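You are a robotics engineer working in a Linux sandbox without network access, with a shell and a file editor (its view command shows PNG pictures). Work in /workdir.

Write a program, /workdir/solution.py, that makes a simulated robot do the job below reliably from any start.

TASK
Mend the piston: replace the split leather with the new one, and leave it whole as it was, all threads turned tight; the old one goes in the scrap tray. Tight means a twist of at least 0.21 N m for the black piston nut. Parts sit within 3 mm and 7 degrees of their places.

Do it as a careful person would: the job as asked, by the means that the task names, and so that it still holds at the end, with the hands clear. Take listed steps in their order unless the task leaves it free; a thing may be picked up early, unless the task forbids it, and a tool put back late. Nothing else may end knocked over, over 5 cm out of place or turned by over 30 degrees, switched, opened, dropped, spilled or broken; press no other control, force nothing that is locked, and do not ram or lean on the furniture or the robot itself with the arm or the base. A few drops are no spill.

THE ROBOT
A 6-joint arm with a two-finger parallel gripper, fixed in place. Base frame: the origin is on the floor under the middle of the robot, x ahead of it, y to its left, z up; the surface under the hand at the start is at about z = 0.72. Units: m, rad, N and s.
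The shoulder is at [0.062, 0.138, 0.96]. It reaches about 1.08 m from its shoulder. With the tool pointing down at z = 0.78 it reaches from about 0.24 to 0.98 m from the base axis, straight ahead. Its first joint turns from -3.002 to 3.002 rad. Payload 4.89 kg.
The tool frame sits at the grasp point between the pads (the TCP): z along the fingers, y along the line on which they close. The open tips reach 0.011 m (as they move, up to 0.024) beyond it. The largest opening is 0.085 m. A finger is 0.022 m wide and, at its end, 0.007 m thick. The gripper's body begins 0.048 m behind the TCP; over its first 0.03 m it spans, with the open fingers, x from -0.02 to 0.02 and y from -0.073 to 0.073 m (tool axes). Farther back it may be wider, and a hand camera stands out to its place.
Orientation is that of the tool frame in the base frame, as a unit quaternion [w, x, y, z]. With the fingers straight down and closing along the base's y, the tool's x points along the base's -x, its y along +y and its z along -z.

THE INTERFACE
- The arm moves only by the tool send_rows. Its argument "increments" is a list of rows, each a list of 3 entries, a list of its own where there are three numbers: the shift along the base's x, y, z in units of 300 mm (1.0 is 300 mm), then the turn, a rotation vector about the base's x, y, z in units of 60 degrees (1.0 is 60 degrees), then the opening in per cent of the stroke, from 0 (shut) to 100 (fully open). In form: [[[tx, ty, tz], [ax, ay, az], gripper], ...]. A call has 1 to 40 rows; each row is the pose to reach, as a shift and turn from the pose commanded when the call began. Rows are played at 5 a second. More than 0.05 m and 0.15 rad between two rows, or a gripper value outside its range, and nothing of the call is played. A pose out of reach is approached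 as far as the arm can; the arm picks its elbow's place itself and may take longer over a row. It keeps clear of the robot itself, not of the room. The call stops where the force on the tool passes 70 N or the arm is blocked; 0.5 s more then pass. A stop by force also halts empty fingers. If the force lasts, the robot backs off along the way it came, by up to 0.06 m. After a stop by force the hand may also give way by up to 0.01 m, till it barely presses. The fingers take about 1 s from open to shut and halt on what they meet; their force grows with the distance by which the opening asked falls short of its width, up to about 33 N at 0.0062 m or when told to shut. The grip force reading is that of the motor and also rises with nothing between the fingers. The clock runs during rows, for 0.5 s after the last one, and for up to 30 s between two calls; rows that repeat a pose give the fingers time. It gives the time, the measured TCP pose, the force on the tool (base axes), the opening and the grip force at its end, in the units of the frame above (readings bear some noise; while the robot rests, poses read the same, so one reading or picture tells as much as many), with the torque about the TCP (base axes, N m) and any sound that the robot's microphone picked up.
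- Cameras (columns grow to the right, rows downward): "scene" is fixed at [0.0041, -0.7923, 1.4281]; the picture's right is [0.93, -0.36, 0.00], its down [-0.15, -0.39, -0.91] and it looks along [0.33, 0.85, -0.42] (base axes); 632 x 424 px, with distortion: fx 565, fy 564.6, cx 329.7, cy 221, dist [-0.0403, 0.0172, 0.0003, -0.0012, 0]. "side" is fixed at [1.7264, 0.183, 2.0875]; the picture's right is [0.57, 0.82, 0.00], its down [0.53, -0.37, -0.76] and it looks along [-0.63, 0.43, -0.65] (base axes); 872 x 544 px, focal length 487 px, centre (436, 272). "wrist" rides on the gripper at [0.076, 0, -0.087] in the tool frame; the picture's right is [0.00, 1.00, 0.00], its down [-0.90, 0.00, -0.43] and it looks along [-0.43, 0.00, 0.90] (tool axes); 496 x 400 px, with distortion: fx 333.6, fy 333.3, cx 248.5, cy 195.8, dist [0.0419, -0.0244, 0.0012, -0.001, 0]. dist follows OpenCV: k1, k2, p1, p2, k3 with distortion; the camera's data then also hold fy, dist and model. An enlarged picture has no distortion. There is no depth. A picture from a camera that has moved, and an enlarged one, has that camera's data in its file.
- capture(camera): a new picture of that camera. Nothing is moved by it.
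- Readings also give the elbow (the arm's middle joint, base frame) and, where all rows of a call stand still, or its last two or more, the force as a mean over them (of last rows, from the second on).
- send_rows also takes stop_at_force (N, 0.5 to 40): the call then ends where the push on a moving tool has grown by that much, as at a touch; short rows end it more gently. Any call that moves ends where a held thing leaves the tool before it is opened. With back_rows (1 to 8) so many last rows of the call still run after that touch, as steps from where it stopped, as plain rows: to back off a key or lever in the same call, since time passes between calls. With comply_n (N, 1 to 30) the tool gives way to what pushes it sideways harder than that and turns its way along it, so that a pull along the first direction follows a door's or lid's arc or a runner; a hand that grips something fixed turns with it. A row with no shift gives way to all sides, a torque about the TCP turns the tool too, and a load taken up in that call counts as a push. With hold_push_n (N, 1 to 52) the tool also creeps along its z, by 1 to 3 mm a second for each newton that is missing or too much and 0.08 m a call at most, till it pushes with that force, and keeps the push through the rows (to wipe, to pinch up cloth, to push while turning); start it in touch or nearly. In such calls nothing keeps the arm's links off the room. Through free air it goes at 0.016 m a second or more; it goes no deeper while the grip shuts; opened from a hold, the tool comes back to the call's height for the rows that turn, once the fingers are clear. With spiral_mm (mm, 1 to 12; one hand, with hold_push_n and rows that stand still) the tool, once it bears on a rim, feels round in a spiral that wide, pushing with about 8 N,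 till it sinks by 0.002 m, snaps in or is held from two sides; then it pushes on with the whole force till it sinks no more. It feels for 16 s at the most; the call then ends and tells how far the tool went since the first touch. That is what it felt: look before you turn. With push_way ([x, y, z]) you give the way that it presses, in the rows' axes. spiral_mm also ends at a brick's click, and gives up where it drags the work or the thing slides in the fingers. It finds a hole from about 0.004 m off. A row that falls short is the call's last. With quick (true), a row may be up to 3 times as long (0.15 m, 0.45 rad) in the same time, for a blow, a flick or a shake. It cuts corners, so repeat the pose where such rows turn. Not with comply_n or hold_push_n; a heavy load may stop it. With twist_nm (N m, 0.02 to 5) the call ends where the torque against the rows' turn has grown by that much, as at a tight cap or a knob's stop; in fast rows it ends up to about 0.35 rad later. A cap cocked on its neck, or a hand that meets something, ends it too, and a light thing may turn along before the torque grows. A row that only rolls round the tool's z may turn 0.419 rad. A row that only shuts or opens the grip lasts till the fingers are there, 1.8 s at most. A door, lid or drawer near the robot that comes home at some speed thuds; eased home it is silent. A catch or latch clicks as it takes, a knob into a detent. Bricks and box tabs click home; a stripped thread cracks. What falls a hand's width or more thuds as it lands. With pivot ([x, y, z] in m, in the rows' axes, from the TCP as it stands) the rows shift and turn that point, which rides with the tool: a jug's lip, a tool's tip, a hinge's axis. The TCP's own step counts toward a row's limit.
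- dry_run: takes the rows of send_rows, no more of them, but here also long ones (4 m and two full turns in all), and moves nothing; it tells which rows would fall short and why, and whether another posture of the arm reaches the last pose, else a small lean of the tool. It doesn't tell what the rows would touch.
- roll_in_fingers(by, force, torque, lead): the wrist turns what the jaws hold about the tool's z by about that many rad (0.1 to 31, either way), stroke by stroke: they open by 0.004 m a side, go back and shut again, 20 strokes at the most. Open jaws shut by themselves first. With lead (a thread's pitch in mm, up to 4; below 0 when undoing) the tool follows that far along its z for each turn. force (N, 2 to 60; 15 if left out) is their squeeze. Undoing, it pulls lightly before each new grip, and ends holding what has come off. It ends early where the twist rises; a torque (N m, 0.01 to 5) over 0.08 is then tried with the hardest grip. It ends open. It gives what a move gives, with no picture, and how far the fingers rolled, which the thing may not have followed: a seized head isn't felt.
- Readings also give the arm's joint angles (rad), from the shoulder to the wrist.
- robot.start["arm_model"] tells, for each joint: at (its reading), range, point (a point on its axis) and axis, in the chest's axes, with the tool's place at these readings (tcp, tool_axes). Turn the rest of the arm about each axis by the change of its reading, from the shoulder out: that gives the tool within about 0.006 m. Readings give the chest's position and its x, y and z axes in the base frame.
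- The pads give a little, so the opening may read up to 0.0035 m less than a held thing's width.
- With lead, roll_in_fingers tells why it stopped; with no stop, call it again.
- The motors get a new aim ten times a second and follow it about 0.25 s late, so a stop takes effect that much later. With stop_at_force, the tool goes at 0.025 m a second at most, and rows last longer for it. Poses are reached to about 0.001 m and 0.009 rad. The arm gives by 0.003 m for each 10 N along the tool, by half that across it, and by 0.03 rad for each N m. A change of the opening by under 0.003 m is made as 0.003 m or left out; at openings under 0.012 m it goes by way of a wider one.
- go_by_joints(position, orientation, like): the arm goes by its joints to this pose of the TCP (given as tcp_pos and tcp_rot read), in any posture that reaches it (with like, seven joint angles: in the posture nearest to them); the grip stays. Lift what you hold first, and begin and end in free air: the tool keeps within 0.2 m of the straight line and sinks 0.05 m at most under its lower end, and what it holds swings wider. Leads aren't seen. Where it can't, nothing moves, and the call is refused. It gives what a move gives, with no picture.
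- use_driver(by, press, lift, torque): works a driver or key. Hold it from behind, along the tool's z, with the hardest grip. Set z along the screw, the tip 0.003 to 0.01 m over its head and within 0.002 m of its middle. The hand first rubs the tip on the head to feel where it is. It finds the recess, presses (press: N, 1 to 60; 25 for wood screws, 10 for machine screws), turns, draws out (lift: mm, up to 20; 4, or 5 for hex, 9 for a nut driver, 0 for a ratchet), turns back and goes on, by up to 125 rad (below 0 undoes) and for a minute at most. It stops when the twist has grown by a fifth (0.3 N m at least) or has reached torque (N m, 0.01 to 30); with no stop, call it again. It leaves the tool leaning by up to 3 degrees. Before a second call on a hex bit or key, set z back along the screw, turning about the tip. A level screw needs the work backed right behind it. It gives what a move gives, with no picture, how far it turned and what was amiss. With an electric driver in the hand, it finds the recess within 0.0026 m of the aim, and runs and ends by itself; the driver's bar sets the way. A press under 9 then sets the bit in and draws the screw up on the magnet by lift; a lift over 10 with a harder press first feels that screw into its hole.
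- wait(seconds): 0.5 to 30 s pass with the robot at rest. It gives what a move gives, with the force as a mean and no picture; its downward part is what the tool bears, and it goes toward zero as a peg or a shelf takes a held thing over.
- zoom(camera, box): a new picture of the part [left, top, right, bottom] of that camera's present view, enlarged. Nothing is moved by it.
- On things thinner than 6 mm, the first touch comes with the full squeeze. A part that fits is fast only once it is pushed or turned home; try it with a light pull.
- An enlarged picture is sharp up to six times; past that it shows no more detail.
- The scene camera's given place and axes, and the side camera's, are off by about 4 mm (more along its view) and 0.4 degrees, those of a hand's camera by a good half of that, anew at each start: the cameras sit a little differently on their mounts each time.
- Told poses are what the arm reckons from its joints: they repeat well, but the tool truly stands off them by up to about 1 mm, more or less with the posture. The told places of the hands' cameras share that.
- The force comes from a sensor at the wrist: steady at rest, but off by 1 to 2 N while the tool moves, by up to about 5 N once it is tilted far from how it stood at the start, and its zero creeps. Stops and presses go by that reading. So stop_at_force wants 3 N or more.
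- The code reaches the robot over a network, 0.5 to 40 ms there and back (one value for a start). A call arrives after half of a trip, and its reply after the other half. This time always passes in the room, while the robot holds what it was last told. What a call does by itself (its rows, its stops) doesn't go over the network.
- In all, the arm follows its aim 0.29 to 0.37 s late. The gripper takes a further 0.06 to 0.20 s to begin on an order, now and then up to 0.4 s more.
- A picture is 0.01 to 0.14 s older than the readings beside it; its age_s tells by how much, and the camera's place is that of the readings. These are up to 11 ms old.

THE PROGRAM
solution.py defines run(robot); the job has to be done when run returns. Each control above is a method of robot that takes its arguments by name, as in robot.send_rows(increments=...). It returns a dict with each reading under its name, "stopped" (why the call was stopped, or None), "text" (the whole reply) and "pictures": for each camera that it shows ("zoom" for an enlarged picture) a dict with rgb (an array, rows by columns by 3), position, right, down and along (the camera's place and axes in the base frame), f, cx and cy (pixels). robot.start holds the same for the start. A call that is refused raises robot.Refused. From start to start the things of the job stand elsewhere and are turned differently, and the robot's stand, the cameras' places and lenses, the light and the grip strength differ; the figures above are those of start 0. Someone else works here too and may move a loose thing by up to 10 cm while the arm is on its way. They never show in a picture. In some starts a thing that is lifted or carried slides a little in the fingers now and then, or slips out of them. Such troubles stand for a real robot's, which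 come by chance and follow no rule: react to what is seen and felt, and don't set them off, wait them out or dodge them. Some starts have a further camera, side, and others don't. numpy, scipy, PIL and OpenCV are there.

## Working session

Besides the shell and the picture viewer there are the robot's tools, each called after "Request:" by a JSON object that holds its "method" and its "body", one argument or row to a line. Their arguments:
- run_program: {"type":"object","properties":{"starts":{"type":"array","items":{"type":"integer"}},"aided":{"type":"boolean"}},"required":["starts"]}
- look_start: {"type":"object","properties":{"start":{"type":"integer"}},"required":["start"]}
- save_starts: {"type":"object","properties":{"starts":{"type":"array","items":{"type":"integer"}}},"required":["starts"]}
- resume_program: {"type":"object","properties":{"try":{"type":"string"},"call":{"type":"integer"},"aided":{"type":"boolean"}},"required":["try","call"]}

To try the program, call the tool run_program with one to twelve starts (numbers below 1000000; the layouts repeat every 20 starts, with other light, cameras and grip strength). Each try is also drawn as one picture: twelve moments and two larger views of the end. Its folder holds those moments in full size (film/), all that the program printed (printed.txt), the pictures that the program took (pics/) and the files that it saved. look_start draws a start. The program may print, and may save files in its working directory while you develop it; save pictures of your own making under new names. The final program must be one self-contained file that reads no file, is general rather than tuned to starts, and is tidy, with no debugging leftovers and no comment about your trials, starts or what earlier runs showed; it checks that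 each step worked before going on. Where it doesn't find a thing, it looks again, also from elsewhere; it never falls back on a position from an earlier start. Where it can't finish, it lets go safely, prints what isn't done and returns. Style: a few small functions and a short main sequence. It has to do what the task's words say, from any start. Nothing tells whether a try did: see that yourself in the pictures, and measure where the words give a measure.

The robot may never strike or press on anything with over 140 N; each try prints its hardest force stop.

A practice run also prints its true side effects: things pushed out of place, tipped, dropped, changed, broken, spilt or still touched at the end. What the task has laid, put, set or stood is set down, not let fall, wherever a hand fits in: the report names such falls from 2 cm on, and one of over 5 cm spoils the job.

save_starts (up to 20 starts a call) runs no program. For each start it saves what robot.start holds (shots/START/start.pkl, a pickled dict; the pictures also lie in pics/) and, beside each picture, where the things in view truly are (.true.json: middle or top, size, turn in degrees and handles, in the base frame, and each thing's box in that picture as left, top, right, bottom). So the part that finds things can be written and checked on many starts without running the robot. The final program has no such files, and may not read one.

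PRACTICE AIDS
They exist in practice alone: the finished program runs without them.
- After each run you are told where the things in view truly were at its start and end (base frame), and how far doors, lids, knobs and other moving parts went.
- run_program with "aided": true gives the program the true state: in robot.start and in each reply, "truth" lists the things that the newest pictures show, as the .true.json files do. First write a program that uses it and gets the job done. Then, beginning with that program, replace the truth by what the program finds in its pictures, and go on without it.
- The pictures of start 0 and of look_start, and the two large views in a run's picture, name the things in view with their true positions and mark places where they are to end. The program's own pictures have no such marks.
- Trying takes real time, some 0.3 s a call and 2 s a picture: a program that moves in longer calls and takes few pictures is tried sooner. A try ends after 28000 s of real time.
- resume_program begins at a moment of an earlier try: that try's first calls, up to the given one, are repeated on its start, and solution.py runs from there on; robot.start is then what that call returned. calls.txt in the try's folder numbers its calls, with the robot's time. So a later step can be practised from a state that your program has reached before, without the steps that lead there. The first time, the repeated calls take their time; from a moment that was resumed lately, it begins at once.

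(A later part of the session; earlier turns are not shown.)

```bash
cd /workdir && ls && wc -l core.py dbg.py && cat core.py
```

```text
core.py
core_v1.py
dbg.py
dev.py
dig.py
explib.py
lg.sh
mk.sh
mont.py
pics
runs
sh.py
shots
solution.py
start0
t1.py
t2.py
t3.py
t4.py
vis0.py
  666 core.py
  103 dbg.py
  769 total
"""Mend the pump piston: strip the rod, scrap the split leather, rebuild with the new one."""
from collections import namedtuple

import cv2
import numpy as np
from scipy.spatial.transform import Rotation

# Lengths are in metres. seat: the part's foot over the bench when it is assembled. tip: the
# fingertips over its foot when it is held. squeeze: the opening asked for to hold it.
# rims: (radius, depth under its top) of the circular edges that show from above.
Part = namedtuple("Part", "name colour width height seat tip squeeze rims")
CUP_RIMS = ((0.028, 0), (0.0249, 0), (0.0055, 0.009))
NUT = Part("piston nut", "grey", 0.031, 0.015, 0.048, 0.003, 0.022, ((0.0155, 0), (0.0052, 0)))
DISC = Part("valve disc", "red", 0.042, 0.010, 0.038, 0.002, 0.035, ((0.021, 0), (0.0055, 0)))
SPREADER = Part("spreader", "yellow", 0.034, 0.020, 0.018, 0.011, 0.025,
                ((0.017, 0), (0.0055, 0), (0.022, 0.012)))
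OLD = Part("split leather", "black", 0.056, 0.012, 0.015, 0.002, 0.049, CUP_RIMS)
NEW = Part("new leather", "yellow", 0.056, 0.012, 0.015, 0.002, 0.049, CUP_RIMS)
Pose = namedtuple("Pose", "top normal squash")

ROD_TOP = 0.061
PITCH_MM = 1.5
TIGHT_NM = 0.30
TRAY_SIZE, TRAY_RIM, TRAY_FLOOR = (0.085, 0.110), 0.022, 0.004
OPEN = 0.085
CARRY, CLOSE, HOVER, TURNING, OVERVIEW, HIGH = 0.032, 0.08, 0.11, 0.16, 0.25, 0.33
NEIGHBOUR = np.array([-0.025, -0.34])  # from the piston to the corner of the next workplace, where things stand tall
VANTAGES = [(x, y) for x in (0.57, 0.72, 0.42) for y in (0.25, 0.0, 0.5, -0.25)]
TRIES = 6
UP = np.array([0.0, 0.0, 1.0])


class Unfinished(Exception):
    """A step could not be done."""


def at(xy, z):
    return np.array([xy[0], xy[1], z])


def apart(a, b):
    return np.hypot(a[0] - b[0], a[1] - b[1])


def tilt(pose):
    return np.degrees(np.arccos(min(1.0, pose.normal[2])))


def attitude(yaw, lean):
    """The tool pointing down, turned by yaw and leaning back about the line on which it closes."""
    return Rotation.from_euler("yz", [-lean, yaw]) * Rotation.from_quat([0, 1, 0, 0])


def tip_reach(opening):
    """How far the fingertips stand beyond the TCP."""
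    return np.interp(opening, [0.009, 0.030, 0.042, 0.056, 0.068, 0.085],
                     [0.0241, 0.0232, 0.0218, 0.0192, 0.0165, 0.0106])


# ---------------------------------------------------------------- seeing

class View:
    """A wrist picture with its camera model; shift corrects the camera's told place."""

    def __init__(self, reply, shift):
        self.pic = next(iter(reply["pictures"].values()))
        self.axes = np.array([self.pic[k] for k in ("right", "down", "along")])
        self.eye = np.array(self.pic["position"]) + shift @ self.axes
        self.rgb = self.pic["rgb"].astype(np.float32)

    def pixel(self, points):
        pic, cam = self.pic, (points - self.eye) @ self.axes.T
        x, y = (np.clip(cam[..., i] / np.maximum(cam[..., 2], 1e-3), -1.3, 1.3) for i in (0, 1))
        k1, k2, p1, p2, k3 = pic.get("dist", np.zeros(5))
        q = x * x + y * y
        k = 1 + np.minimum(q, 1) * (k1 + np.minimum(q, 1) * (k2 + np.minimum(q, 1) * k3))
        return (pic["cx"] - 0.5 + pic["f"] * (x * k + 2 * p1 * x * y + p2 * (q + 2 * x * x)),
                pic["cy"] - 0.5 + pic.get("fy", pic["f"]) * (y * k + p1 * (q + 2 * y * y) + 2 * p2 * x * y))

    def sample(self, points):
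        u, v = self.pixel(points)
        return cv2.remap(self.rgb, u.astype(np.float32), v.astype(np.float32), cv2.INTER_LINEAR,
                         borderMode=cv2.BORDER_REPLICATE)

    def settle(self, pose, z, slack):
        """The pose, slid along its line of sight to the height z if it is within slack of that."""
        if abs(pose.top[2] - z) > slack or tilt(pose) > 4.5:
            return pose
        sight = pose.top - self.eye
        return pose._replace(top=self.eye + sight * (z - self.eye[2]) / sight[2], normal=UP)

    def shows(self, points):
        u, v = self.pixel(points)
        return (u > 0) & (v > 0) & (u < self.rgb.shape[1] - 1) & (v < self.rgb.shape[0] - 1)


def tones(rgb):
    """Log red over green, log blue over green and log brightness."""
    r, g, b = np.moveaxis(np.log(rgb + 8), -1, 0)
    return np.stack([r - g, b - g, g], -1)


def wood_tone(view):
    """The commonest tone in the part of the picture that the fingers leave free."""
    seen = tones(view.rgb[:int(0.6 * len(view.rgb)):4, ::4]).reshape(-1, 3)
    tone = np.median(seen, 0)
    for _ in range(4):
        alike = (np.abs(seen - tone)[:, :2].max(1) < 0.06) & (seen[:, 2] > tone[2] - 0.25)
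        if alike.any():
            tone = np.median(seen[alike], 0)
    return tone


CELL = 0.002


def plan(view, z):
    """The picture laid flat on the level z: its points, and masks of the colours there."""
    height = view.eye[2] - z
    middle = view.eye + view.axes[2] * height / -view.axes[2, 2]
    steps = np.arange(-height, height, CELL)
    x, y = np.meshgrid(middle[0] + steps, middle[1] + steps, indexing="ij")
    points = np.dstack([x, y, np.full_like(x, z)])
    shown = view.shows(points)
    red, blue, light = np.moveaxis(tones(cv2.medianBlur(view.sample(points), 3)) - wood_tone(view), -1, 0)
    masks = {"red": red > 0.42,
             "yellow": (blue < -0.17) & (red < 0.55),
             "blue": (blue > 0.24) & (red < -0.15),
             "grey": (np.abs(red + 0.05) < 0.12) & (light < -0.15) & (light - 5 * blue < -0.65),
             "black": (np.abs(red) < 0.25) & (light < -0.6),
             "wood": (np.abs(red) < 0.08) & (np.abs(blue + 0.015) < 0.08) & (np.abs(light + 0.05) < 0.45),
             "shown": shown}
    return points, {name: (mask & shown).astype(np.float32) for name, mask in masks.items()}


def ring_mean(mask, inner, outer):
    n = int(outer / CELL) + 1
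    radius = np.hypot(*np.mgrid[-n:n + 1, -n:n + 1]) * CELL
    kernel = ((radius >= inner) & (radius <= outer)).astype(np.float32)
    return cv2.filter2D(mask, -1, kernel / kernel.sum(), borderType=cv2.BORDER_CONSTANT)


def peaks(points, score, least, spacing, count):
    """The best places of a score map, in their order and apart from each other."""
    found = []
    while len(found) < count and score.max() > least:
        found.append(points[np.unravel_index(score.argmax(), score.shape)])
        score = np.where(np.linalg.norm(points - found[-1], axis=-1) < spacing, -np.inf, score)
    return found


def candidates(view, part, top_z):
    """Round patches of the part's colour and size."""
    points, masks = plan(view, top_z)
    mask, radius = masks[part.colour], max(part.rims)[0]
    score = ring_mean(mask, 0.007, radius - 0.002) - ring_mean(mask, radius + 0.004, radius + 0.010)
    return peaks(points, score, 0.45, 0.025, 4)


def rim_points(part, top, turn, count):
    """Points on the part's rims, with their outward directions."""
    angle = np.arange(count) * 2 * np.pi / count
    out = turn.apply(np.c_[np.cos(angle), np.sin(angle), 0 * angle])
    points = [top + radius * out - depth * turn.apply(UP) for radius, depth in part.rims]
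    return np.vstack(points), np.tile(out, (len(part.rims), 1))


def edge_offsets(view, points, out, band):
    """Where the sharpest edge lies along each outward line, and its contrast."""
    along = np.linspace(-band, band, 33)
    strips = cv2.GaussianBlur(view.sample(points[:, None] + out[:, None] * along[:, None]), (7, 1), 1.2)
    slope = np.linalg.norm(np.gradient(strips, axis=1), axis=2)
    row, best = np.arange(len(points)), slope[:, 1:-1].argmax(1) + 1
    before, peak, after = (slope[row, best + i] for i in (-1, 0, 1))
    fine = np.clip(0.5 * (before - after) / np.minimum(before - 2 * peak + after, -1e-6), -0.5, 0.5)
    return along[best] + fine * (along[1] - along[0]), peak


def fit_part(view, part, guess, squash=0.0):
    """The pose that lays the part's rims on the picture's edges, and the share of them that agree.

    squash is the share by which the grip narrows the part. If it is None, it is fitted
    instead of the part's height and tilt.
    """
    damping = np.diag([1e-3, 1e-3, *([1e4, 1e2, 1e2, 1e-6] if squash is None else [1e-2, 2e-5, 2e-5, 1e2])])
    turn, squash, across = Rotation.identity(), 0.04 if squash is None else squash, view.axes[0]
    points, out = rim_points(part, np.zeros(3), turn, 36)
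    points -= squash * np.outer(points @ across, across)
    steps = np.arange(-0.009, 0.0091, 0.00075)
    tops = guess + np.array([[x, y, 0] for x in steps for y in steps])
    inside, outside = (view.sample(tops[:, None] + points + side * out) for side in (-0.0008, 0.0008))
    top = tops[np.minimum(np.linalg.norm(inside - outside, axis=2), 40).mean(1).argmax()]
    for band in (0.002, 0.0015, 0.0012, 0.001, 0.0008, 0.0008):
        points, out = rim_points(part, top, turn, 90)
        narrowing = -np.outer((points - top) @ across, across)
        points += squash * narrowing
        offset, contrast = edge_offsets(view, points, out, band)
        normal, ray = turn.apply(UP), points - view.eye
        seen = out - np.outer((out * ray).sum(1) / (ray @ normal), normal)
        slopes = np.c_[seen, np.cross(points - top, seen)[:, :2], (seen * narrowing).sum(1)]
        left = offset
        for _ in range(8):
            weight = np.minimum(contrast / 2, 1) / (1 + (5 * left / band) ** 2) ** 2
            step = np.linalg.solve(slopes.T @ (slopes * weight[:, None]) + damping, slopes.T @ (weight * offset))
            left = offset - slopes @ step
        top, turn, squash = top + step[:3], Rotation.from_rotvec([*step[3:5], 0]) * turn, squash + step[5]
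    agree = (np.abs(left) < 0.00025) & (contrast > 0.6)
    return Pose(top, turn.apply(UP), squash), np.average(agree, weights=np.repeat([r for r, _ in part.rims], 90))


def find_tray(view, bench):
    """The scrap tray's middle and yaw, or None. What the hand hides counts neither way."""
    points, masks = plan(view, bench + TRAY_RIM)
    vote = 2 * masks["blue"] - masks["shown"] * (1 - masks["black"] * (1 - masks["blue"]))
    x, y = np.mgrid[-42:43, -42:43] * CELL
    best, found = 0.3, None
    for yaw in np.radians(np.arange(-90, 90, 4)):
        beyond = np.maximum(np.abs(x * np.cos(yaw) + y * np.sin(yaw)) - TRAY_SIZE[0] / 2,
                            np.abs(y * np.cos(yaw) - x * np.sin(yaw)) - TRAY_SIZE[1] / 2)
        kernel = ((beyond <= 0) / np.sum(beyond <= 0)).astype(np.float32)
        score = cv2.filter2D(vote, -1, kernel, borderType=cv2.BORDER_CONSTANT)
        if score.max() > best:
            best, found = score.max(), (points[score > score.max() - 0.005].mean(0)[:2], yaw)
    return found


def clutter(masks):
    """What is seen and is not bare bench, without thin lines such as the joints of the planks."""
    return cv2.morphologyEx(masks["shown"] - masks["wood"], cv2.MORPH_OPEN, np.ones((4, 4), np.uint8))


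def free_spots(view, bench, axis):
    """Bare places on the bench, the handiest first."""
    points, masks = plan(view, bench)
    room = cv2.distanceTransform((masks["shown"] - clutter(masks) > 0.5).astype(np.uint8), cv2.DIST_L2, 5) * CELL
    away = np.linalg.norm(points[..., :2] - axis, axis=-1)
    score = 2 * np.minimum(room, 0.07) - np.linalg.norm(points[..., :2] - axis + [0.12, 0], axis=-1)
    return peaks(points, np.where((room > 0.045) & (away > 0.11) & (away < 0.24), score, -1), -1, 0.07, 4)


def crowding(view, part, top):
    """A function of the hand's yaw that tells how near the fingers come to the part's neighbours."""
    points, masks = plan(view, top[2])
    near = points[clutter(masks) > 0.5][:, :2] - top[:2]
    near = near[np.linalg.norm(near, axis=1) > max(part.rims)[0] + 0.007]

    def cost(yaw):
        across = np.abs(near @ [np.cos(yaw), np.sin(yaw)]) - 0.011
        along = np.abs(near @ [-np.sin(yaw), np.cos(yaw)]) - part.width / 2 - 0.014
        gap = np.hypot(np.maximum(across, 0), 0.5 * np.maximum(along, 0))
        return np.exp(-(gap / 0.008) ** 2).sum() + 3 * abs(yaw)

    return cost


def clearance(xy, yaw, lean, axis):
    """How far hand, camera and forearm stay from the rod and the next workplace, with the fingertips down at xy."""
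    x, y, z = attitude(yaw, lean).as_matrix().T
    wrist = at(xy, 0) - 0.262 * z
    heading = np.arctan2(wrist[1], wrist[0] - 0.06) - np.arcsin(0.127 / apart(wrist, (0.06, 0)))
    left = np.array([-np.sin(heading), np.cos(heading), 0])
    back = np.cross(left, z)
    forearm_end = wrist + 0.1 * back / np.linalg.norm(back) - 0.127 * left
    knuckles = [at(xy, 0) - 0.08 * z + side * y for side in (-0.06, 0.06)]
    camera = [at(xy, 0) - 0.107 * z + 0.076 * x + side * y for side in (-0.03, 0, 0.03)]
    corner = axis + NEIGHBOUR
    gaps = [max(corner[0] - p[0], p[1] - corner[1]) - size
            for points, size in (([forearm_end], 0.065), (knuckles + camera, 0.02)) for p in points]
    return min(gaps + [max(apart(p, axis), p[2] - ROD_TOP + 0.01) - 0.03 for p in camera])


def best_attitude(xy, axis, yaws, cost):
    """The yaw and lean for working at xy: upright if that leaves room, and with the least cost of the yaw."""
    options = [(yaw, lean) for yaw in yaws for lean in np.radians([0, 8, 14, 20, 25, 30])]
    return min(options, key=lambda o: cost(o[0]) + 40 * o[1] + 4000 * max(0, 0.015 - clearance(xy, *o, axis)))


# ---------------------------------------------------------------- moving

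class Hand:
    """The arm, with its tool pointing down."""

    def __init__(self, robot):
        self.robot, self.asked = robot, OPEN
        self.note(robot.start)

    def note(self, reply):
        w, x, y, z = reply["tcp_rot"]
        self.pos, self.rot = np.array(reply["tcp_pos"]), Rotation.from_quat([x, y, z, w])
        self.yaw = reply["joint angles"][0] - reply["joint angles"][-1]
        self.opening, self.force = reply["opening"], reply["grasp_force"]
        return reply["stopped"]

    def play(self, shifts, turns, **options):
        rows = [[list(shift / 0.3), list(turn / np.radians(60)), min(100.0, 100 * self.asked / OPEN)]
                for shift, turn in zip(shifts, turns)]
        return self.note(self.robot.send_rows(increments=rows + rows[-1:], **options))

    def move(self, *path, yaw=None, lean=0.0, step=0.04, **options):
        """Go through the points of path, turning to yaw on the way. Tells why it stopped, if it did."""
        if yaw is not None and abs(yaw - self.yaw) > 2.5:
            self.move(self.pos, yaw=(yaw + self.yaw) / 2)
        turn = np.zeros(3)
        if yaw is not None:
            turn = (attitude(yaw, lean) * self.rot.inv()).as_rotvec()
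            turn *= np.linalg.norm(turn) > 0.011  # the arm ignores less, and such orders would add up
        corners = np.array([self.pos, *path]) - self.pos
        lengths = np.r_[0, np.cumsum(np.linalg.norm(np.diff(corners, axis=0), axis=1))]
< truncated lines 333-369 >
...------------------------- looking

    def hover(self, xy, height, yaw, lean):
        """Bring the open hand over xy, at a level that suits the length of the way and the turn."""
        hand, goal = self.hand, at(xy, self.bench + height)
        if height < HIGH and not lean and goal[0] > self.axis[0] + NEIGHBOUR[0] - 0.05:
            goal[1] = max(goal[1], self.axis[1] + NEIGHBOUR[1] + 0.095)
        way, turning = apart(hand.pos, goal), (attitude(yaw, lean) * hand.rot.inv()).magnitude() > 0.1
        clear = HIGH if way > 0.22 else TURNING if turning else HOVER if way > 0.015 else 0
        level = max(hand.pos[2], goal[2], self.bench + clear)
        if turning:
            hand.move(at(hand.pos, level))
            hand.move(at(goal, level), yaw=yaw, lean=lean)
        hand.asked = OPEN
        hand.move(at(hand.pos, level), at(goal, level), goal, yaw=yaw, lean=lean)

    def look(self, xy=None, height=HOVER, yaw=0.0, lean=0.0):
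        """Take a picture, first going over xy with the empty hand if that is given."""
        if xy is not None:
            self.hover(xy, height, yaw, lean)
        self.view = View(self.robot.capture(camera="wrist"), self.shift)
        return self.view

    def measure(self, part, guess, squash=0.0):
        """The part's pose from an enlarged picture around the guess of its top, or None."""
        view = self.view
        if not view.shows(guess):
            return None
        half = view.pic["f"] * (max(part.rims)[0] + 0.010) / ((guess - view.eye) @ view.axes[2])
        box = np.tile(view.pixel(guess), 2) + [-half, -half, half, half]
        box = np.clip(box, 0, np.tile(view.rgb.shape[1::-1], 2))
        close = View(self.robot.zoom(camera="wrist", box=[int(b) for b in box]), self.shift)
        pose, agree = fit_part(close, part, guess, squash)
        if agree > 0.6 and abs(pose.top[2] - guess[2]) < 0.025 and tilt(pose) < 25:
            return view.settle(pose, self.bench + part.height, 0.0055)
        return None

    def spot(self, part, feet):
        """The part in the last picture, with its foot at one of these heights over the bench."""
        for foot in feet:
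            for guess in candidates(self.view, part, self.bench + foot + part.height):
                pose = self.measure(part, guess)
                if pose:
                    return pose
        return None

    def search(self, name, detect, near=None):
        """Look from one place after another till detect finds the thing."""
        places = [(xy, HIGH) for xy in VANTAGES]
        if near is not None:
            places.sort(key=lambda place: apart(place[0], near - np.array([0.08, 0])))
            places.insert(0, (near - np.array([0.06, 0]), HIGH))
        for xy, height in places:
            self.look(xy, height)
            found = detect()
            if found:
                return found
        raise Unfinished(f"the {name} is nowhere to be seen")

    def on_rod(self, pose):
        return apart(pose.top, self.axis) < 0.005

    def seated(self, part, pose):
        gap = pose.top[2] - (self.bench + part.seat + part.height)
        return self.on_rod(pose) and abs(gap) < 0.002 and tilt(pose) < 4

    def locate(self, part):
        """Hover over the part and give its pose, searching if it is not where it was."""
        def detect():
            on_seat = at(self.axis, self.bench + part.seat + part.height)
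            return self.spot(part, [0]) or self.measure(part, on_seat)

        for _ in range(TRIES):
            top = self.last_seen[part]
            self.look(top, CLOSE if apart(top, self.axis) < 0.005 else HOVER)
            pose = self.measure(part, top) or detect()
            self.last_seen[part] = (pose or self.search(part.name, detect, top[:2])).top
            if pose and apart(pose.top, top) < 0.012:
                return pose
        raise Unfinished(f"the {part.name} cannot be made out")

    def locate_tray(self):
        near = None if self.tray is None else self.tray[0]
        self.tray = self.search("scrap tray", lambda: find_tray(self.view, self.bench), near)
        self.tray = find_tray(self.look(self.tray[0], OVERVIEW), self.bench) or self.tray

    def choose_spots(self):
        for aside in (0, 0.1, -0.1):
            self.spots = free_spots(self.look(self.axis + [-0.15, aside], OVERVIEW), self.bench, self.axis)
            if self.spots:
                return
        raise Unfinished("there is no bare place on the bench for the parts")

    # ------------------------------------------------------------ getting ready

    def survey(self):
        """Find the piston, the new leather and the tray before anything is taken apart."""
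        self.axis = self.search("piston", lambda: self.spot(NUT, [NUT.seat])).top[:2]
        self.last_seen[NEW] = self.search(NEW.name, lambda: self.spot(NEW, [0]), self.axis).top
        self.locate_tray()

    def feel_bench(self):
        """Touch a bare place with the open fingertips to learn the bench's height."""
        self.choose_spots()
        for spot in self.spots:
            self.hand.move(at(spot, self.hand.pos[2]), at(spot, self.bench + 0.045))
            touched = self.hand.feel(at(spot, self.bench))
            height = self.hand.pos[2] - tip_reach(OPEN)
            self.hand.move(at(spot, self.bench + HOVER))
            if touched and abs(height - self.bench) < 0.008:
                self.bench = height
                return
        raise Unfinished("the bench's top cannot be felt")

    def calibrate(self):
        """See the nut from three sides: that gives the camera's true place and the rod's axis."""
        top_z = self.bench + NUT.seat + NUT.height
        self.last_seen[NUT] = at(self.axis, top_z)
        guess = self.locate(NUT).top
        rows, sides = [], []
        for yaw in (-np.pi / 2, np.pi / 2, 0.0):
            self.look(guess, CLOSE, yaw)
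            pose = self.measure(NUT, at(guess, top_z))
            if not pose:
                raise Unfinished("the piston nut cannot be made out")
            rows.append(np.c_[np.eye(3)[:, :2], -self.view.axes.T])
            sides.append(pose.top - top_z * UP)
        self.shift = np.linalg.lstsq(np.vstack(rows), np.hstack(sides), rcond=None)[0][2:]
        self.axis = (pose.top + self.shift @ self.view.axes)[:2]
        for part in (NUT, DISC, SPREADER, OLD):
            self.last_seen[part] = at(self.axis, self.bench + part.seat + part.height)

    # ------------------------------------------------------------ handling

    def line_up(self, part, pose):
        """Turn the hand for a loose part and see that again from close by."""
        cost = crowding(self.view, part, pose.top)
        self.look(pose.top, CLOSE, *best_attitude(pose.top, self.axis, np.radians(np.arange(-90, 91, 10)), cost))
        return self.measure(part, pose.top)

    def pick(self, part, pose):
        """Take hold of the part, unscrewing it if it is the nut on the rod; tells whether it is held."""
        hand, on_rod = self.hand, self.on_rod(pose)
        if on_rod:
            pose = self.view.settle(pose, self.bench + part.seat + part.height, 0.002)
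        else:
            pose = self.line_up(part, pose)
        if not pose:
            return False
        foot = at(self.axis if on_rod else pose.top, pose.top[2] - part.height)
        x, _, z = hand.rot.as_matrix().T
        goal = foot + (part.tip + 0.009 * abs(x[2])) * UP - tip_reach(part.width) * z
        hand.asked = part.width + 0.012
        hand.move(goal + (part.height + 0.008) * UP)
        if hand.feel(goal, 5):
            if hand.pos[2] > goal[2] + 0.005:
                return False
            hand.move(hand.pos + 0.002 * UP)
        hand.grip(part.squeeze)
        self.held = at((0, 0), foot[2] - hand.pos[2])
        if part is NUT and on_rod and hand.holds(part):
            self.unscrew(hand.pos[2] - foot[2])
        return hand.holds(part)

    def unscrew(self, hang):
        """Turn the nut till it comes off its thread; it is then still held."""
        for _ in range(TRIES):
            self.hand.roll(-16)
            if self.hand.holds(NUT):
                return
            self.square_up(min(self.hand.pos[2], self.bench + ROD_TOP + hang))
        raise Unfinished("the piston nut does not come off")

    def square_up(self, z):
        """Bring the open hand back onto the rod's axis, from which rolling lets it drift."""
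        self.hand.move(at(self.axis, z + 0.003), at(self.axis, z), yaw=0.3 if abs(self.hand.yaw) < 0.1 else 0.0)

    def carry(self, part, xy, yaw=None, lean=0.0):
        """Carry the held part low over the bench, and higher near the piston; tells whether it is still held."""
        hand = self.hand

        def over(point):
            foot = np.interp(apart(point, self.axis), [0.085, 0.115], [ROD_TOP + 0.008, CARRY])
            return at(point, self.bench + foot - self.held[2])

        if abs(over(hand.pos)[2] - hand.pos[2]) > 0.002:
            hand.move(over(hand.pos), step=0.008)
        if hand.holds(part):
            hand.move(*[over(p) for p in np.linspace(hand.pos[:2], xy[:2], 30)], yaw=yaw, lean=lean, step=0.025)
        self.last_seen[part] = at(hand.pos, self.bench + part.height)
        return hand.holds(part)

    def let_go(self, part):
        self.hand.grip(part.width + 0.012)
        self.hand.move(at(self.hand.pos, self.bench + HOVER), step=0.02)
        self.held = None

    def set_down(self, part, xy, floor=0.0):
        """Lower the part onto the level floor; tells whether it has left the hand."""
        hand = self.hand
        if self.carry(part, xy):
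            z = self.bench + floor - self.held[2]
            touched = hand.feel(at(xy, z - 0.006))
            if hand.holds(part) and not (touched and hand.pos[2] < z + 0.009):
                return False
        self.let_go(part)
        return True

    def park(self, part):
        if not any(self.set_down(part, spot) for spot in self.spots):
            raise Unfinished(f"the {part.name} cannot be set down")

    def scrap(self, part):
        """Set the part down in the tray, after a last look at where that stands."""
        middle, yaw = self.tray
        yaws = [y for y in yaw + np.radians([0, -20, 20, -180, 180]) if abs(y) < 2]
        if not self.carry(part, middle, *best_attitude(middle, self.axis, yaws, lambda y: abs(np.sin(y - yaw)))):
            return self.let_go(part)
        tray = find_tray(self.look(), self.bench)
        if not (tray and apart(tray[0], middle) < 0.012 and self.set_down(part, middle, TRAY_FLOOR)):
            self.park(part)
            self.locate_tray()

    def in_tray(self, part, pose):
        tray = find_tray(self.view, self.bench)
        return bool(tray) and apart(pose.top, tray[0]) < 0.03 and tilt(pose) < 7 and pose.top[2] < self.bench + TRAY_RIM

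    def in_hand(self, part, squash):
        self.look()
        return self.measure(part, self.hand.pos + self.held + part.height * UP, squash)

    def sits_well(self, part, squash):
        """See how the part sits in the fingers; tells whether that will do for the rod."""
        pose = self.in_hand(part, squash)
        if not pose or tilt(pose) > 3.5:
            return False
        pose = self.view.settle(pose, self.hand.pos[2] + self.held[2] + part.height, 0.0012)
        self.held = pose.top - part.height * pose.normal - self.hand.pos
        return np.linalg.norm(self.held[:2]) < (0.002 if part is NUT else 0.006)

    def slip_on(self, part, depth):
        """Lead the held part's hole onto the rod, till its foot is at depth; tells whether it got there."""
        hand = self.hand
        gripped = not hand.leans() and self.in_hand(part, None)
        for aside in (0, 0.001, -0.001, 0.002, -0.002):
            if not (gripped and self.carry(part, self.axis, 0.0) and self.sits_well(part, gripped.squash)):
                return False
            mouth = at(self.axis + [aside, 0], self.bench + ROD_TOP) - self.held
            hand.move(mouth + 0.004 * UP)
            for force in (4, 8):
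                hand.feel(at(mouth, self.bench + depth - 0.004 - self.held[2]), force)
                foot = hand.pos[2] + self.held[2] - self.bench
                if foot < depth + 0.0015 or not hand.holds(part):
                    self.last_seen[part] = at(self.axis, self.bench + depth + part.height)
                    return hand.holds(part)
                if foot > ROD_TOP - 0.002:
                    break
        return False

    def mount(self, part):
        """Put the held part on the rod; one that sits badly in the fingers is set down for a new grip."""
        hand = self.hand
        if self.slip_on(part, ROD_TOP - 0.004 if part is NUT else part.seat):
            if part is NUT:
                self.screw_down()
        elif hand.holds(part):
            return self.park(part)
        self.let_go(part)

    def screw_down(self):
        """Turn the nut till its twist reaches the torque wanted."""
        self.last_seen[NUT] = at(self.axis, self.bench + NUT.seat + NUT.height)
        for _ in range(TRIES):
            stopped = self.hand.roll(16, torque=TIGHT_NM)
            if stopped:
                self.tight = "torque asked" in stopped
                return
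            self.square_up(max(self.hand.pos[2], self.bench + NUT.seat + 0.001 + tip_reach(NUT.width)))

    def bring(self, part, deliver, arrived):
        """Pick and deliver the part till a look shows that it has arrived."""
        for _ in range(TRIES):
            pose = self.locate(part)
            if arrived(part, pose):
                return
            if self.pick(part, pose):
                deliver(part)
            else:
                self.let_go(part)
        if not arrived(part, self.locate(part)):
            raise Unfinished(f"the {part.name} did not get to its place")

    def withdraw(self):
        """Set down whatever is held and lift the hand clear."""
        hand = self.hand
        if self.held is not None and hand.force > 4:
            hand.feel(at(hand.pos, self.bench + 0.015))
            hand.grip(min(OPEN, hand.opening + 0.012))
        hand.move(at(hand.pos, max(hand.pos[2], self.bench + HIGH)))


def run(robot):
    job = Job(robot)
    try:
        job.survey()
        job.feel_bench()
        job.calibrate()
        for part in (NUT, DISC, SPREADER):
            job.choose_spots()
            job.bring(part, job.park, lambda _, pose: not job.on_rod(pose))
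        job.locate_tray()
        job.choose_spots()
        job.bring(OLD, job.scrap, job.in_tray)
        for part in (NEW, SPREADER, DISC):
            job.choose_spots()
            job.bring(part, job.mount, job.seated)
        job.choose_spots()
        job.bring(NUT, job.mount, lambda _, pose: job.tight and job.seated(NUT, pose))
        print("The piston is mended and the split leather is in the scrap tray.")
    except (Unfinished, robot.Refused) as trouble:
        print(f"Not finished: {trouble}.")
    job.withdraw()
```

```bash
cd /workdir && cat dbg.py && cat mk.sh dig.py lg.sh sh.py dev.py
```

```text
# ======================= practice-only instrumentation =======================
import time as _time
np.set_printoptions(precision=4, suppress=True, linewidth=200)
_S = {"n": 0, "t": 0.0, "truth": {}, "depth": 0, "pic": None}
_NAMES = {"piston nut": "black piston nut", "valve disc": "red valve disc", "spreader": "brass spreader",
          "split leather": "split leather", "new leather": "new leather"}


def _p(*a):
    with open("log.txt", "a") as f:
        f.write("  " * _S["depth"] + " ".join(str(x) for x in a) + "\n")


class _Robot:
    def __init__(s, r):
        s._r, s.start, s.Refused = r, r.start, r.Refused

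    def __getattr__(s, name):
        f = getattr(s._r, name)

        def call(**k):
            o = f(**k)
            _S["n"] += 1
            for t in o.get("truth", []) or []:
                _S["truth"][t["name"]] = t
            if "tcp_pos" in o:
                _S["t"] = o["time"]
                w, x, y, z = o["tcp_rot"]
                zax = Rotation.from_quat([x, y, z, w]).apply(UP)
                kk = {a: b for a, b in k.items() if a != "increments"}
                known = ('time', 'tcp_', 'contact_force', 'moment', 'opening', 'grasp_force', 'joint', 'elbow', 'chest')
                extra = " / ".join(l for l in o["text"].split("\n") if l and not l.startswith(known))
                _p(f"#{_S['n']} {name}{len(k.get('increments', []))} {kk or ''} t={o['time']:.0f} p={o['tcp_pos']}"
                   f" yaw={o['joint angles'][0]-o['joint angles'][-1]:.2f} lean={np.round(zax[:2],3)} F={o['contact_force']}"
                   f" Mz={o['moment'][2]} op={o['opening']} gf={o['grasp_force']} {extra[:260]}")
            else:
                _p(f"#{_S['n']} {name} {k.get('box', '')}")
            return o
        return call


def _fmt(x):
    if isinstance(x, Part):
        return x.name
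    if isinstance(x, Pose):
        return f"Pose({x.top} tilt {tilt(x):.1f})"
    if callable(x):
        return getattr(x, "__name__", "fn")
    if isinstance(x, View):
        return "view"
    return str(x)


def _trace(cls, name):
    f = getattr(cls, name)

    def g(self, *a, **k):
        _p(f">{name}", *[_fmt(x) for x in a], k or "")
        _S["depth"] += 1
        try:
            r = f(self, *a, **k)
        finally:
            _S["depth"] -= 1
        if name == "calibrate":
            _p("<calibrate shift", self.shift * 1e3, "axis", self.axis, "bench", self.bench)
        elif name == "choose_spots":
            _p("<spots", [s[:2] for s in self.spots])
        elif name == "locate_tray":
            _p("<tray", self.tray, _S["truth"].get("scrap"))
        elif r is not None:
            _p(f"<{name}", _fmt(r))
        return r
    g.__name__ = name
    setattr(cls, name, g)


for _n in DEBUG_TRACE if "DEBUG_TRACE" in globals() else (
        "survey feel_bench calibrate search locate locate_tray choose_spots pick unscrew set_down park scrap in_tray "
        "slip_on sits_well line_up mount screw_down bring withdraw let_go").split():
    if hasattr(Job, _n):
        _trace(Job, _n)

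_fit = fit_part


def fit_part(view, part, guess, *a, **k):
    pose, agree = _fit(view, part, guess, *a, **k)
    t = _S["truth"].get(_NAMES[part.name])
    err = ""
    if t:
        err = f"err(mm)={np.round((pose.top - part.height / 2 * pose.normal - t['centre']) * 1e3, 1)} truetilt={t['tilt']}"
    _p(f"fit {part.name} guess={guess} top={pose.top} n={np.round(np.degrees(pose.normal[:2]), 1)} agree={agree:.2f} sq={pose.squash:.3f} {err}")
    return pose, agree


_run = run


def run(robot):
    _run(_Robot(robot))
    print("END t", _S["t"], "calls", _S["n"], "cpu", round(_time.process_time(), 1))
#!/bin/bash
cd /workdir && cat core.py dbg.py > solution.py && python -c "import solution" && echo built
import sys,re,glob,numpy as np
vec=lambda l,k:np.array([float(x) for x in l.split(k+'=[')[1].split(']')[0].split()])
for d in sorted(glob.glob(f'runs/{sys.argv[1]}_start*')):
    L=open(d+'/log.txt').read().split('\n'); out=[]; c=0; ctx=[]; hold=[]; ins=0; srch=0
    for i,l in enumerate(L):
        m=re.search(r'#(\d+) ',l)
        if m: c=int(m.group(1))
        s=l.strip()
        if s.startswith('>'):
            dep=(len(l)-len(s))//2; ctx=ctx[:dep]+[s[1:30].split('Pose')[0].split('[')[0].strip()]
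            if s.startswith('>search') and 'detect' in s: out.append(f'#{c} {s[:40]}')
        for key in ('leant','left the tool','blocked','out of reach','crack','thud','sound','heard'):
            if key in l: out.append(f'#{c} {ctx[-1]}: '+re.sub(r'lean=.*?Mz=\S+','',s)[len(str(c))+2:230]); break
        if s.startswith('<') and s.endswith('False') and not s.startswith('<in_tray'): out.append(f'#{c} {s} {ctx[0]}')
        if s.startswith('fit') and ctx and len(ctx)>1:
            a=float(re.search(r'agree=([\d.]+)',s).group(1)); dv=(vec(s,'top')-vec(s,'guess'))*1e3
            if ctx[-1].startswith('sits_well'):
                n=vec(s,'n')
                if np.abs(dv).max()>1.6 or np.abs(n).max()>1.6 or a<0.68: out.append(f'#{c} HOLD {ctx[-1][10:]} d={dv.round(1)} n={n} {s[s.index("agree"):]}')
                hold.append(ctx[-1][10:13])
            elif ctx[-1].startswith(('locate','line_up')) and 'zoom' in L[i-1] and 'capture' in L[i-2] and (a<0.68 or np.hypot(*dv[:2])>8): out.append(f'#{c} {ctx[-1]} d={dv.round(0)} {s[s.index("agree"):]}')
    print('==',d[5:],'holds',''.join(h[0] for h in hold),open(d+'/printed.txt').read().strip().replace('\n',' | ').replace('The piston is mended and the split leather is in the scrap tray.','OK'))
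    for o in out[:int(sys.argv[2]) if len(sys.argv)>2 else 10]: print('   ',o)
#!/bin/bash
# lg.sh run from to
awk -v a=$2 -v b=$3 '{ if (match($0,/#[0-9]+ /)) c=substr($0,RSTART+1,RLENGTH-2)+0; if (c>=a && c<=b) print }' /workdir/runs/$1/log.txt | grep -v "capture\|zoom" | sed -e 's/^ *//' -e 's/the force on the tool changed by.*/FORCE/' -e 's/mean force.*\]//' -e "s/{'stop_at_force': \([0-9]*\)}/f\1/" -e 's/send_rows/r/' -e 's/stopped in row/st/' -e 's/; the commanded pose is now the measured one//' | cut -c1-${4:-200}
import sys; from dev import *
cols,W=int(sys.argv[1]),int(sys.argv[2]); ims=[];lab=[]
for a in sys.argv[3:]:
    run,cs=a.split(':')
    for c in cs.split(','):
        ims.append(reply(run,int(c))['pictures']['x']['rgb']); lab.append(f'{run}#{c}')
grid(ims,cols,W,int(W*0.81),lab)
import pickle,glob,cv2,numpy as np
def load(f):
    o=pickle.load(open(f,'rb')); return o, list(o['pictures'].values())[0]
def grid(ims,cols,W,H=None,labels=None):
    H=H or W; out=[]
    for k,i in enumerate(ims):
        i=np.clip(i,0,255).astype(np.uint8)
        if i.ndim==2: i=np.dstack([i]*3)
        s=min(W/i.shape[1],H/i.shape[0]); i=cv2.resize(i,None,fx=s,fy=s,interpolation=cv2.INTER_AREA if s<1 else cv2.INTER_CUBIC)
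        c=np.zeros((H,W,3),np.uint8); c[:min(H,i.shape[0]),:min(W,i.shape[1])]=i[:H,:W]
        if labels: cv2.putText(c,str(labels[k]),(3,14),0,0.5,(255,0,255),1)
        out.append(c)
    while len(out)%cols: out.append(np.zeros((H,W,3),np.uint8))
    cv2.imwrite('/tmp/m.png',np.vstack([np.hstack(out[r:r+cols]) for r in range(0,len(out),cols)])[:,:,::-1])
import json,os,re
def picfile(run,call):
    calls=[int(l.split()[0]) for l in open(f'runs/{run}/calls.txt') if re.search(r'^\d+ .*(capture|zoom)',l)]
    fs=sorted((f for f in glob.glob(f'runs/{run}/pics/*.png') if not os.path.basename(f).startswith('000_')),key=lambda f:int(os.path.basename(f).split('_')[0]))
    assert len(fs)==len(calls),(len(fs),len(calls))
    return fs[calls.index(call)]
def reply(run,call):
    f=picfile(run,call); p=json.load(open(f[:-4]+'.json')); p['rgb']=cv2.imread(f)[:,:,::-1].copy()
    return {'pictures':{'x':p}}
```

```bash
cd /workdir && sed -n 300,375p core.py
```

```text
        """Go through the points of path, turning to yaw on the way. Tells why it stopped, if it did."""
        if yaw is not None and abs(yaw - self.yaw) > 2.5:
            self.move(self.pos, yaw=(yaw + self.yaw) / 2)
        turn = np.zeros(3)
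        if yaw is not None:
            turn = (attitude(yaw, lean) * self.rot.inv()).as_rotvec()
            turn *= np.linalg.norm(turn) > 0.011  # the arm ignores less, and such orders would add up
        corners = np.array([self.pos, *path]) - self.pos
        lengths = np.r_[0, np.cumsum(np.linalg.norm(np.diff(corners, axis=0), axis=1))]
        count = int(min(39, max(lengths[-1] / step, np.linalg.norm(turn) / 0.14) + 1))
        shares = np.arange(1, count + 1) / count
        shifts = np.array([np.interp(shares * lengths[-1], lengths, c) for c in corners.T]).T
        return self.play(shifts, np.outer(shares, turn), **options)

    def feel(self, point, force=4):
        """Go slowly towards point; tells whether something stopped the hand."""
        return bool(self.move(point, step=0.003, stop_at_force=force))

    def grip(self, opening):
        self.asked = opening
        self.play(np.zeros((3, 3)), np.zeros((3, 3)))

    def leans(self):
        return np.linalg.norm(self.rot.apply(UP)[:2]) > 0.07

    def holds(self, part):
        return self.force > 4 and self.opening > part.squeeze

    def roll(self, by, **options):
        """Screw the gripped nut on (by > 0) or off; tells why it stopped, if it did."""
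        stopped = self.note(self.robot.roll_in_fingers(by=by, force=30, lead=np.sign(by) * PITCH_MM, **options))
        self.asked = NUT.squeeze if self.holds(NUT) else self.opening
        return stopped


class Job:
    """The hand and what it has found out about the bench."""

    def __init__(self, robot):
        self.robot, self.hand = robot, Hand(robot)
        self.bench = 0.72
        self.shift = np.zeros(3)
        self.axis = self.tray = self.view = self.held = None
        self.last_seen, self.spots, self.tight = {}, [], False

    # ------------------------------------------------------------ looking

    def hover(self, xy, height, yaw, lean):
        """Bring the open hand over xy, at a level that suits the length of the way and the turn."""
        hand, goal = self.hand, at(xy, self.bench + height)
        if height < HIGH and not lean and goal[0] > self.axis[0] + NEIGHBOUR[0] - 0.05:
            goal[1] = max(goal[1], self.axis[1] + NEIGHBOUR[1] + 0.095)
        way, turning = apart(hand.pos, goal), (attitude(yaw, lean) * hand.rot.inv()).magnitude() > 0.1
        clear = HIGH if way > 0.22 else TURNING if turning else HOVER if way > 0.015 else 0
        level = max(hand.pos[2], goal[2], self.bench + clear)
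        if turning:
            hand.move(at(hand.pos, level))
            hand.move(at(goal, level), yaw=yaw, lean=lean)
        hand.asked = OPEN
        hand.move(at(hand.pos, level), at(goal, level), goal, yaw=yaw, lean=lean)

    def look(self, xy=None, height=HOVER, yaw=0.0, lean=0.0):
        """Take a picture, first going over xy with the empty hand if that is given."""
        if xy is not None:
            self.hover(xy, height, yaw, lean)
        self.view = View(self.robot.capture(camera="wrist"), self.shift)
        return self.view

    def measure(self, part, guess, squash=0.0):
        """The part's pose from an enlarged picture around the guess of its top, or None."""
        view = self.view
        if not view.shows(guess):
            return None
        half = view.pic["f"] * (max(part.rims)[0] + 0.010) / ((guess - view.eye) @ view.axes[2])
        box = np.tile(view.pixel(guess), 2) + [-half, -half, half, half]
        box = np.clip(box, 0, np.tile(view.rgb.shape[1::-1], 2))
```

```bash
cd /workdir && ls runs runs/013_start1 && grep -n "mount piston nut" runs/013_start1/log.txt && awk '/mount piston nut/{f=1} f' runs/013_start1/log.txt | head -50 | cut -c1-330
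```

```text
runs:
002_start0
003_start0
004_start0
005_start0
006_start0
007_start0
008_start0
009_start1
009_start10
009_start11
009_start12
009_start13
009_start16
009_start17
009_start19
009_start2
009_start4
009_start7
009_start8
010_start0
010_start10
010_start18
010_start8
011_start18
012_start0
012_start10
012_start11
012_start12
012_start17
012_start18
012_start4
012_start8
013_start1
013_start10
013_start11
013_start14
013_start15
013_start17
013_start18
013_start2
013_start3
013_start4
013_start5
013_start6

runs/013_start1:
calls.txt
film
film.png
log.txt
pics
printed.txt
solution.py
447:  >mount piston nut 
  >mount piston nut 
    >slip_on piston nut 0.056999999999999995 
      #247 capture 
      #248 zoom [177, 198, 318, 339]
      fit piston nut guess=[0.5605 0.3218 0.7357] top=[0.56   0.3219 0.7357] n=[ 0. -0.] agree=0.81 sq=0.000 err(mm)=[0.  0.9 0.2] truetilt=0
      #249 send_rows6  t=507 p=[0.56, 0.3215, 0.7785] yaw=-0.17 lean=[-0.004 -0.002] F=[0.2, -0.1, -0.2] Mz=-0.01 op=0.0307 gf=43.2 
      #250 send_rows7  t=509 p=[0.6801, 0.32, 0.8162] yaw=-0.01 lean=[0.006 0.008] F=[0.2, -0.2, -0.3] Mz=0.0 op=0.0307 gf=42.8 
      >sits_well piston nut 0.0002854046305863663 
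        #251 capture 
        #252 zoom [177, 197, 318, 338]
        fit piston nut guess=[0.6801 0.32   0.8049] top=[0.6798 0.3198 0.8048] n=[-0.4 -0.5] agree=0.83 sq=0.000 err(mm)=[-0.1 -0.2  0.3] truetilt=1
      <sits_well True
      #253 send_rows2  t=510 p=[0.6808, 0.3207, 0.8117] yaw=-0.01 lean=[0.006 0.008] F=[0.2, 0.1, 0.2] Mz=0.02 op=0.0307 gf=43.1 
      #254 send_rows5 {'stop_at_force': 4} t=512 p=[0.6809, 0.3208, 0.8076] yaw=-0.01 lean=[0.006 0.006] F=[0.3, 0.2, 0.3] Mz=0.01 op=0.0304 gf=42.9 stopped in row 4: the force on the tool changed by as much as was asked; the commanded pose now lies on the row's line, as far along as the tool got
      #255 send_rows3  t=513 p=[0.6806, 0.321, 0.8153] yaw=-0.01 lean=[0.006 0.008] F=[-0.2, 0.2, -0.8] Mz=-0.02 op=0.0304 gf=43.1 
      #256 send_rows2  t=514 p=[0.6805, 0.3202, 0.8165] yaw=0.00 lean=[-0.004 -0.004] F=[0.0, -0.1, -0.2] Mz=0.0 op=0.0304 gf=43.1 
      >sits_well piston nut 0.0002854046305863663 
        #257 capture 
        #258 zoom [177, 197, 318, 338]
        fit piston nut guess=[0.6801 0.32   0.8052] top=[0.6794 0.3201 0.8053] n=[0.9 0.8] agree=0.83 sq=0.000 err(mm)=[-0.7  0.   0.8] truetilt=1
      <sits_well True
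      #259 send_rows2  t=515 p=[0.6816, 0.3205, 0.8125] yaw=0.00 lean=[-0.004 -0.004] F=[0.7, 0.1, 0.1] Mz=0.01 op=0.0304 gf=42.7 
      #260 send_rows6 {'stop_at_force': 4} t=517 p=[0.6811, 0.3201, 0.8048] yaw=0.00 lean=[-0.004 -0.004] F=[-2.1, -0.7, -1.3] Mz=-0.01 op=0.0304 gf=42.7 stopped in row 5: the force on the tool changed by as much as was asked; the commanded pose now lies on the row's line, as far along as the tool got
    <slip_on True
    >screw_down 
      #261 roll_in_fingers0 {'by': 16, 'force': 30, 'lead': np.float64(1.5), 'torque': 0.3} t=539 p=[0.6808, 0.32, 0.8052] yaw=0.87 lean=[ 0.003 -0.003] F=[0.5, -0.2, 0.4] Mz=0.0 op=0.0 gf=35.2 mean force: [0.43, 0.03, 0.61] / fingers rolled: 2.269 / strokes: 2 / stopped: the grip shut on nothing
    >let_go piston nut 
      #262 send_rows4  t=542 p=[0.6811, 0.32, 0.8054] yaw=0.87 lean=[ 0.003 -0.003] F=[0.3, 0.1, 0.5] Mz=-0.01 op=0.0436 gf=0.0 mean force: [0.38, 0.07, 0.48]
      #263 send_rows3  t=543 p=[0.6808, 0.3207, 0.8307] yaw=0.87 lean=[ 0.003 -0.003] F=[0.3, 0.0, 0.3] Mz=-0.01 op=0.0436 gf=0.1 
  >locate piston nut 
    #264 send_rows3  t=544 p=[0.6804, 0.3203, 0.8807] yaw=0.87 lean=[ 0.003 -0.003] F=[0.0, 0.5, 0.0] Mz=-0.02 op=0.0436 gf=0.0 
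    #265 send_rows8  t=547 p=[0.6805, 0.3204, 0.8807] yaw=0.00 lean=[ 0.    -0.006] F=[0.3, 0.5, 0.0] Mz=-0.02 op=0.0436 gf=0.1 
    #266 send_rows4  t=548 p=[0.68, 0.3202, 0.7998] yaw=0.00 lean=[0. 0.] F=[0.4, 0.2, 0.6] Mz=0.01 op=0.0851 gf=0.0 
    #267 capture 
    #268 zoom [179, 192, 315, 328]
    fit piston nut guess=[0.6802 0.3203 0.7837] top=[0.6795 0.3201 0.7798] n=[-7.4 -8.5] agree=0.39 sq=0.000 err(mm)=[134.5 271.2  45.4] truetilt=180
    #269 zoom [0, 344, 76, 400]
    fit piston nut guess=[0.8134 0.182  0.7357] top=[0.8225 0.1901 0.7353] n=[-0.5 -0.9] agree=0.23 sq=-0.000 err(mm)=[276.6 140.2   0.8] truetilt=180
    #270 zoom [416, 344, 491, 400]
    fit piston nut guess=[0.8134 0.458  0.7357] top=[0.8283 0.4544 0.7311] n=[-0.5 -1.6] agree=0.18 sq=0.000 err(mm)=[282.4 404.6  -3.4] truetilt=180
    #271 zoom [0, 315, 67, 394]
    fit piston nut guess=[0.7874 0.182  0.7357] top=[0.7894 0.1834 0.7276] n=[-2.2  5.6] agree=0.27 sq=0.000 err(mm)=[243.7 132.7  -6.9] truetilt=180
    #272 zoom [179, 192, 315, 328]
    fit piston nut guess=[0.6802 0.3203 0.7837] top=[0.6824 0.3198 0.7778] n=[1.6 6.7] agree=0.32 sq=0.000 err(mm)=[136.2 268.9  43.3] truetilt=180
    >search piston nut detect [0.6802 0.3203] 
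      #273 send_rows9  t=551 p=[0.6205, 0.3203, 1.0516] yaw=0.00 lean=[0.002 0.   ] F=[1.2, -0.3, 0.4] Mz=0.01 op=0.0851 gf=0.1 
      #274 capture 
      #275 zoom [348, 334, 378, 364]
      fit piston nut guess=[1.0244 0.517  0.7357] top=[1.0151 0.5224 0.736 ] n=[-2.6  1. ] agree=0.19 sq=-0.000 err(mm)=[469.4 472.2   1.5] truetilt=180
      #276 zoom [326, 360, 355, 389]
```

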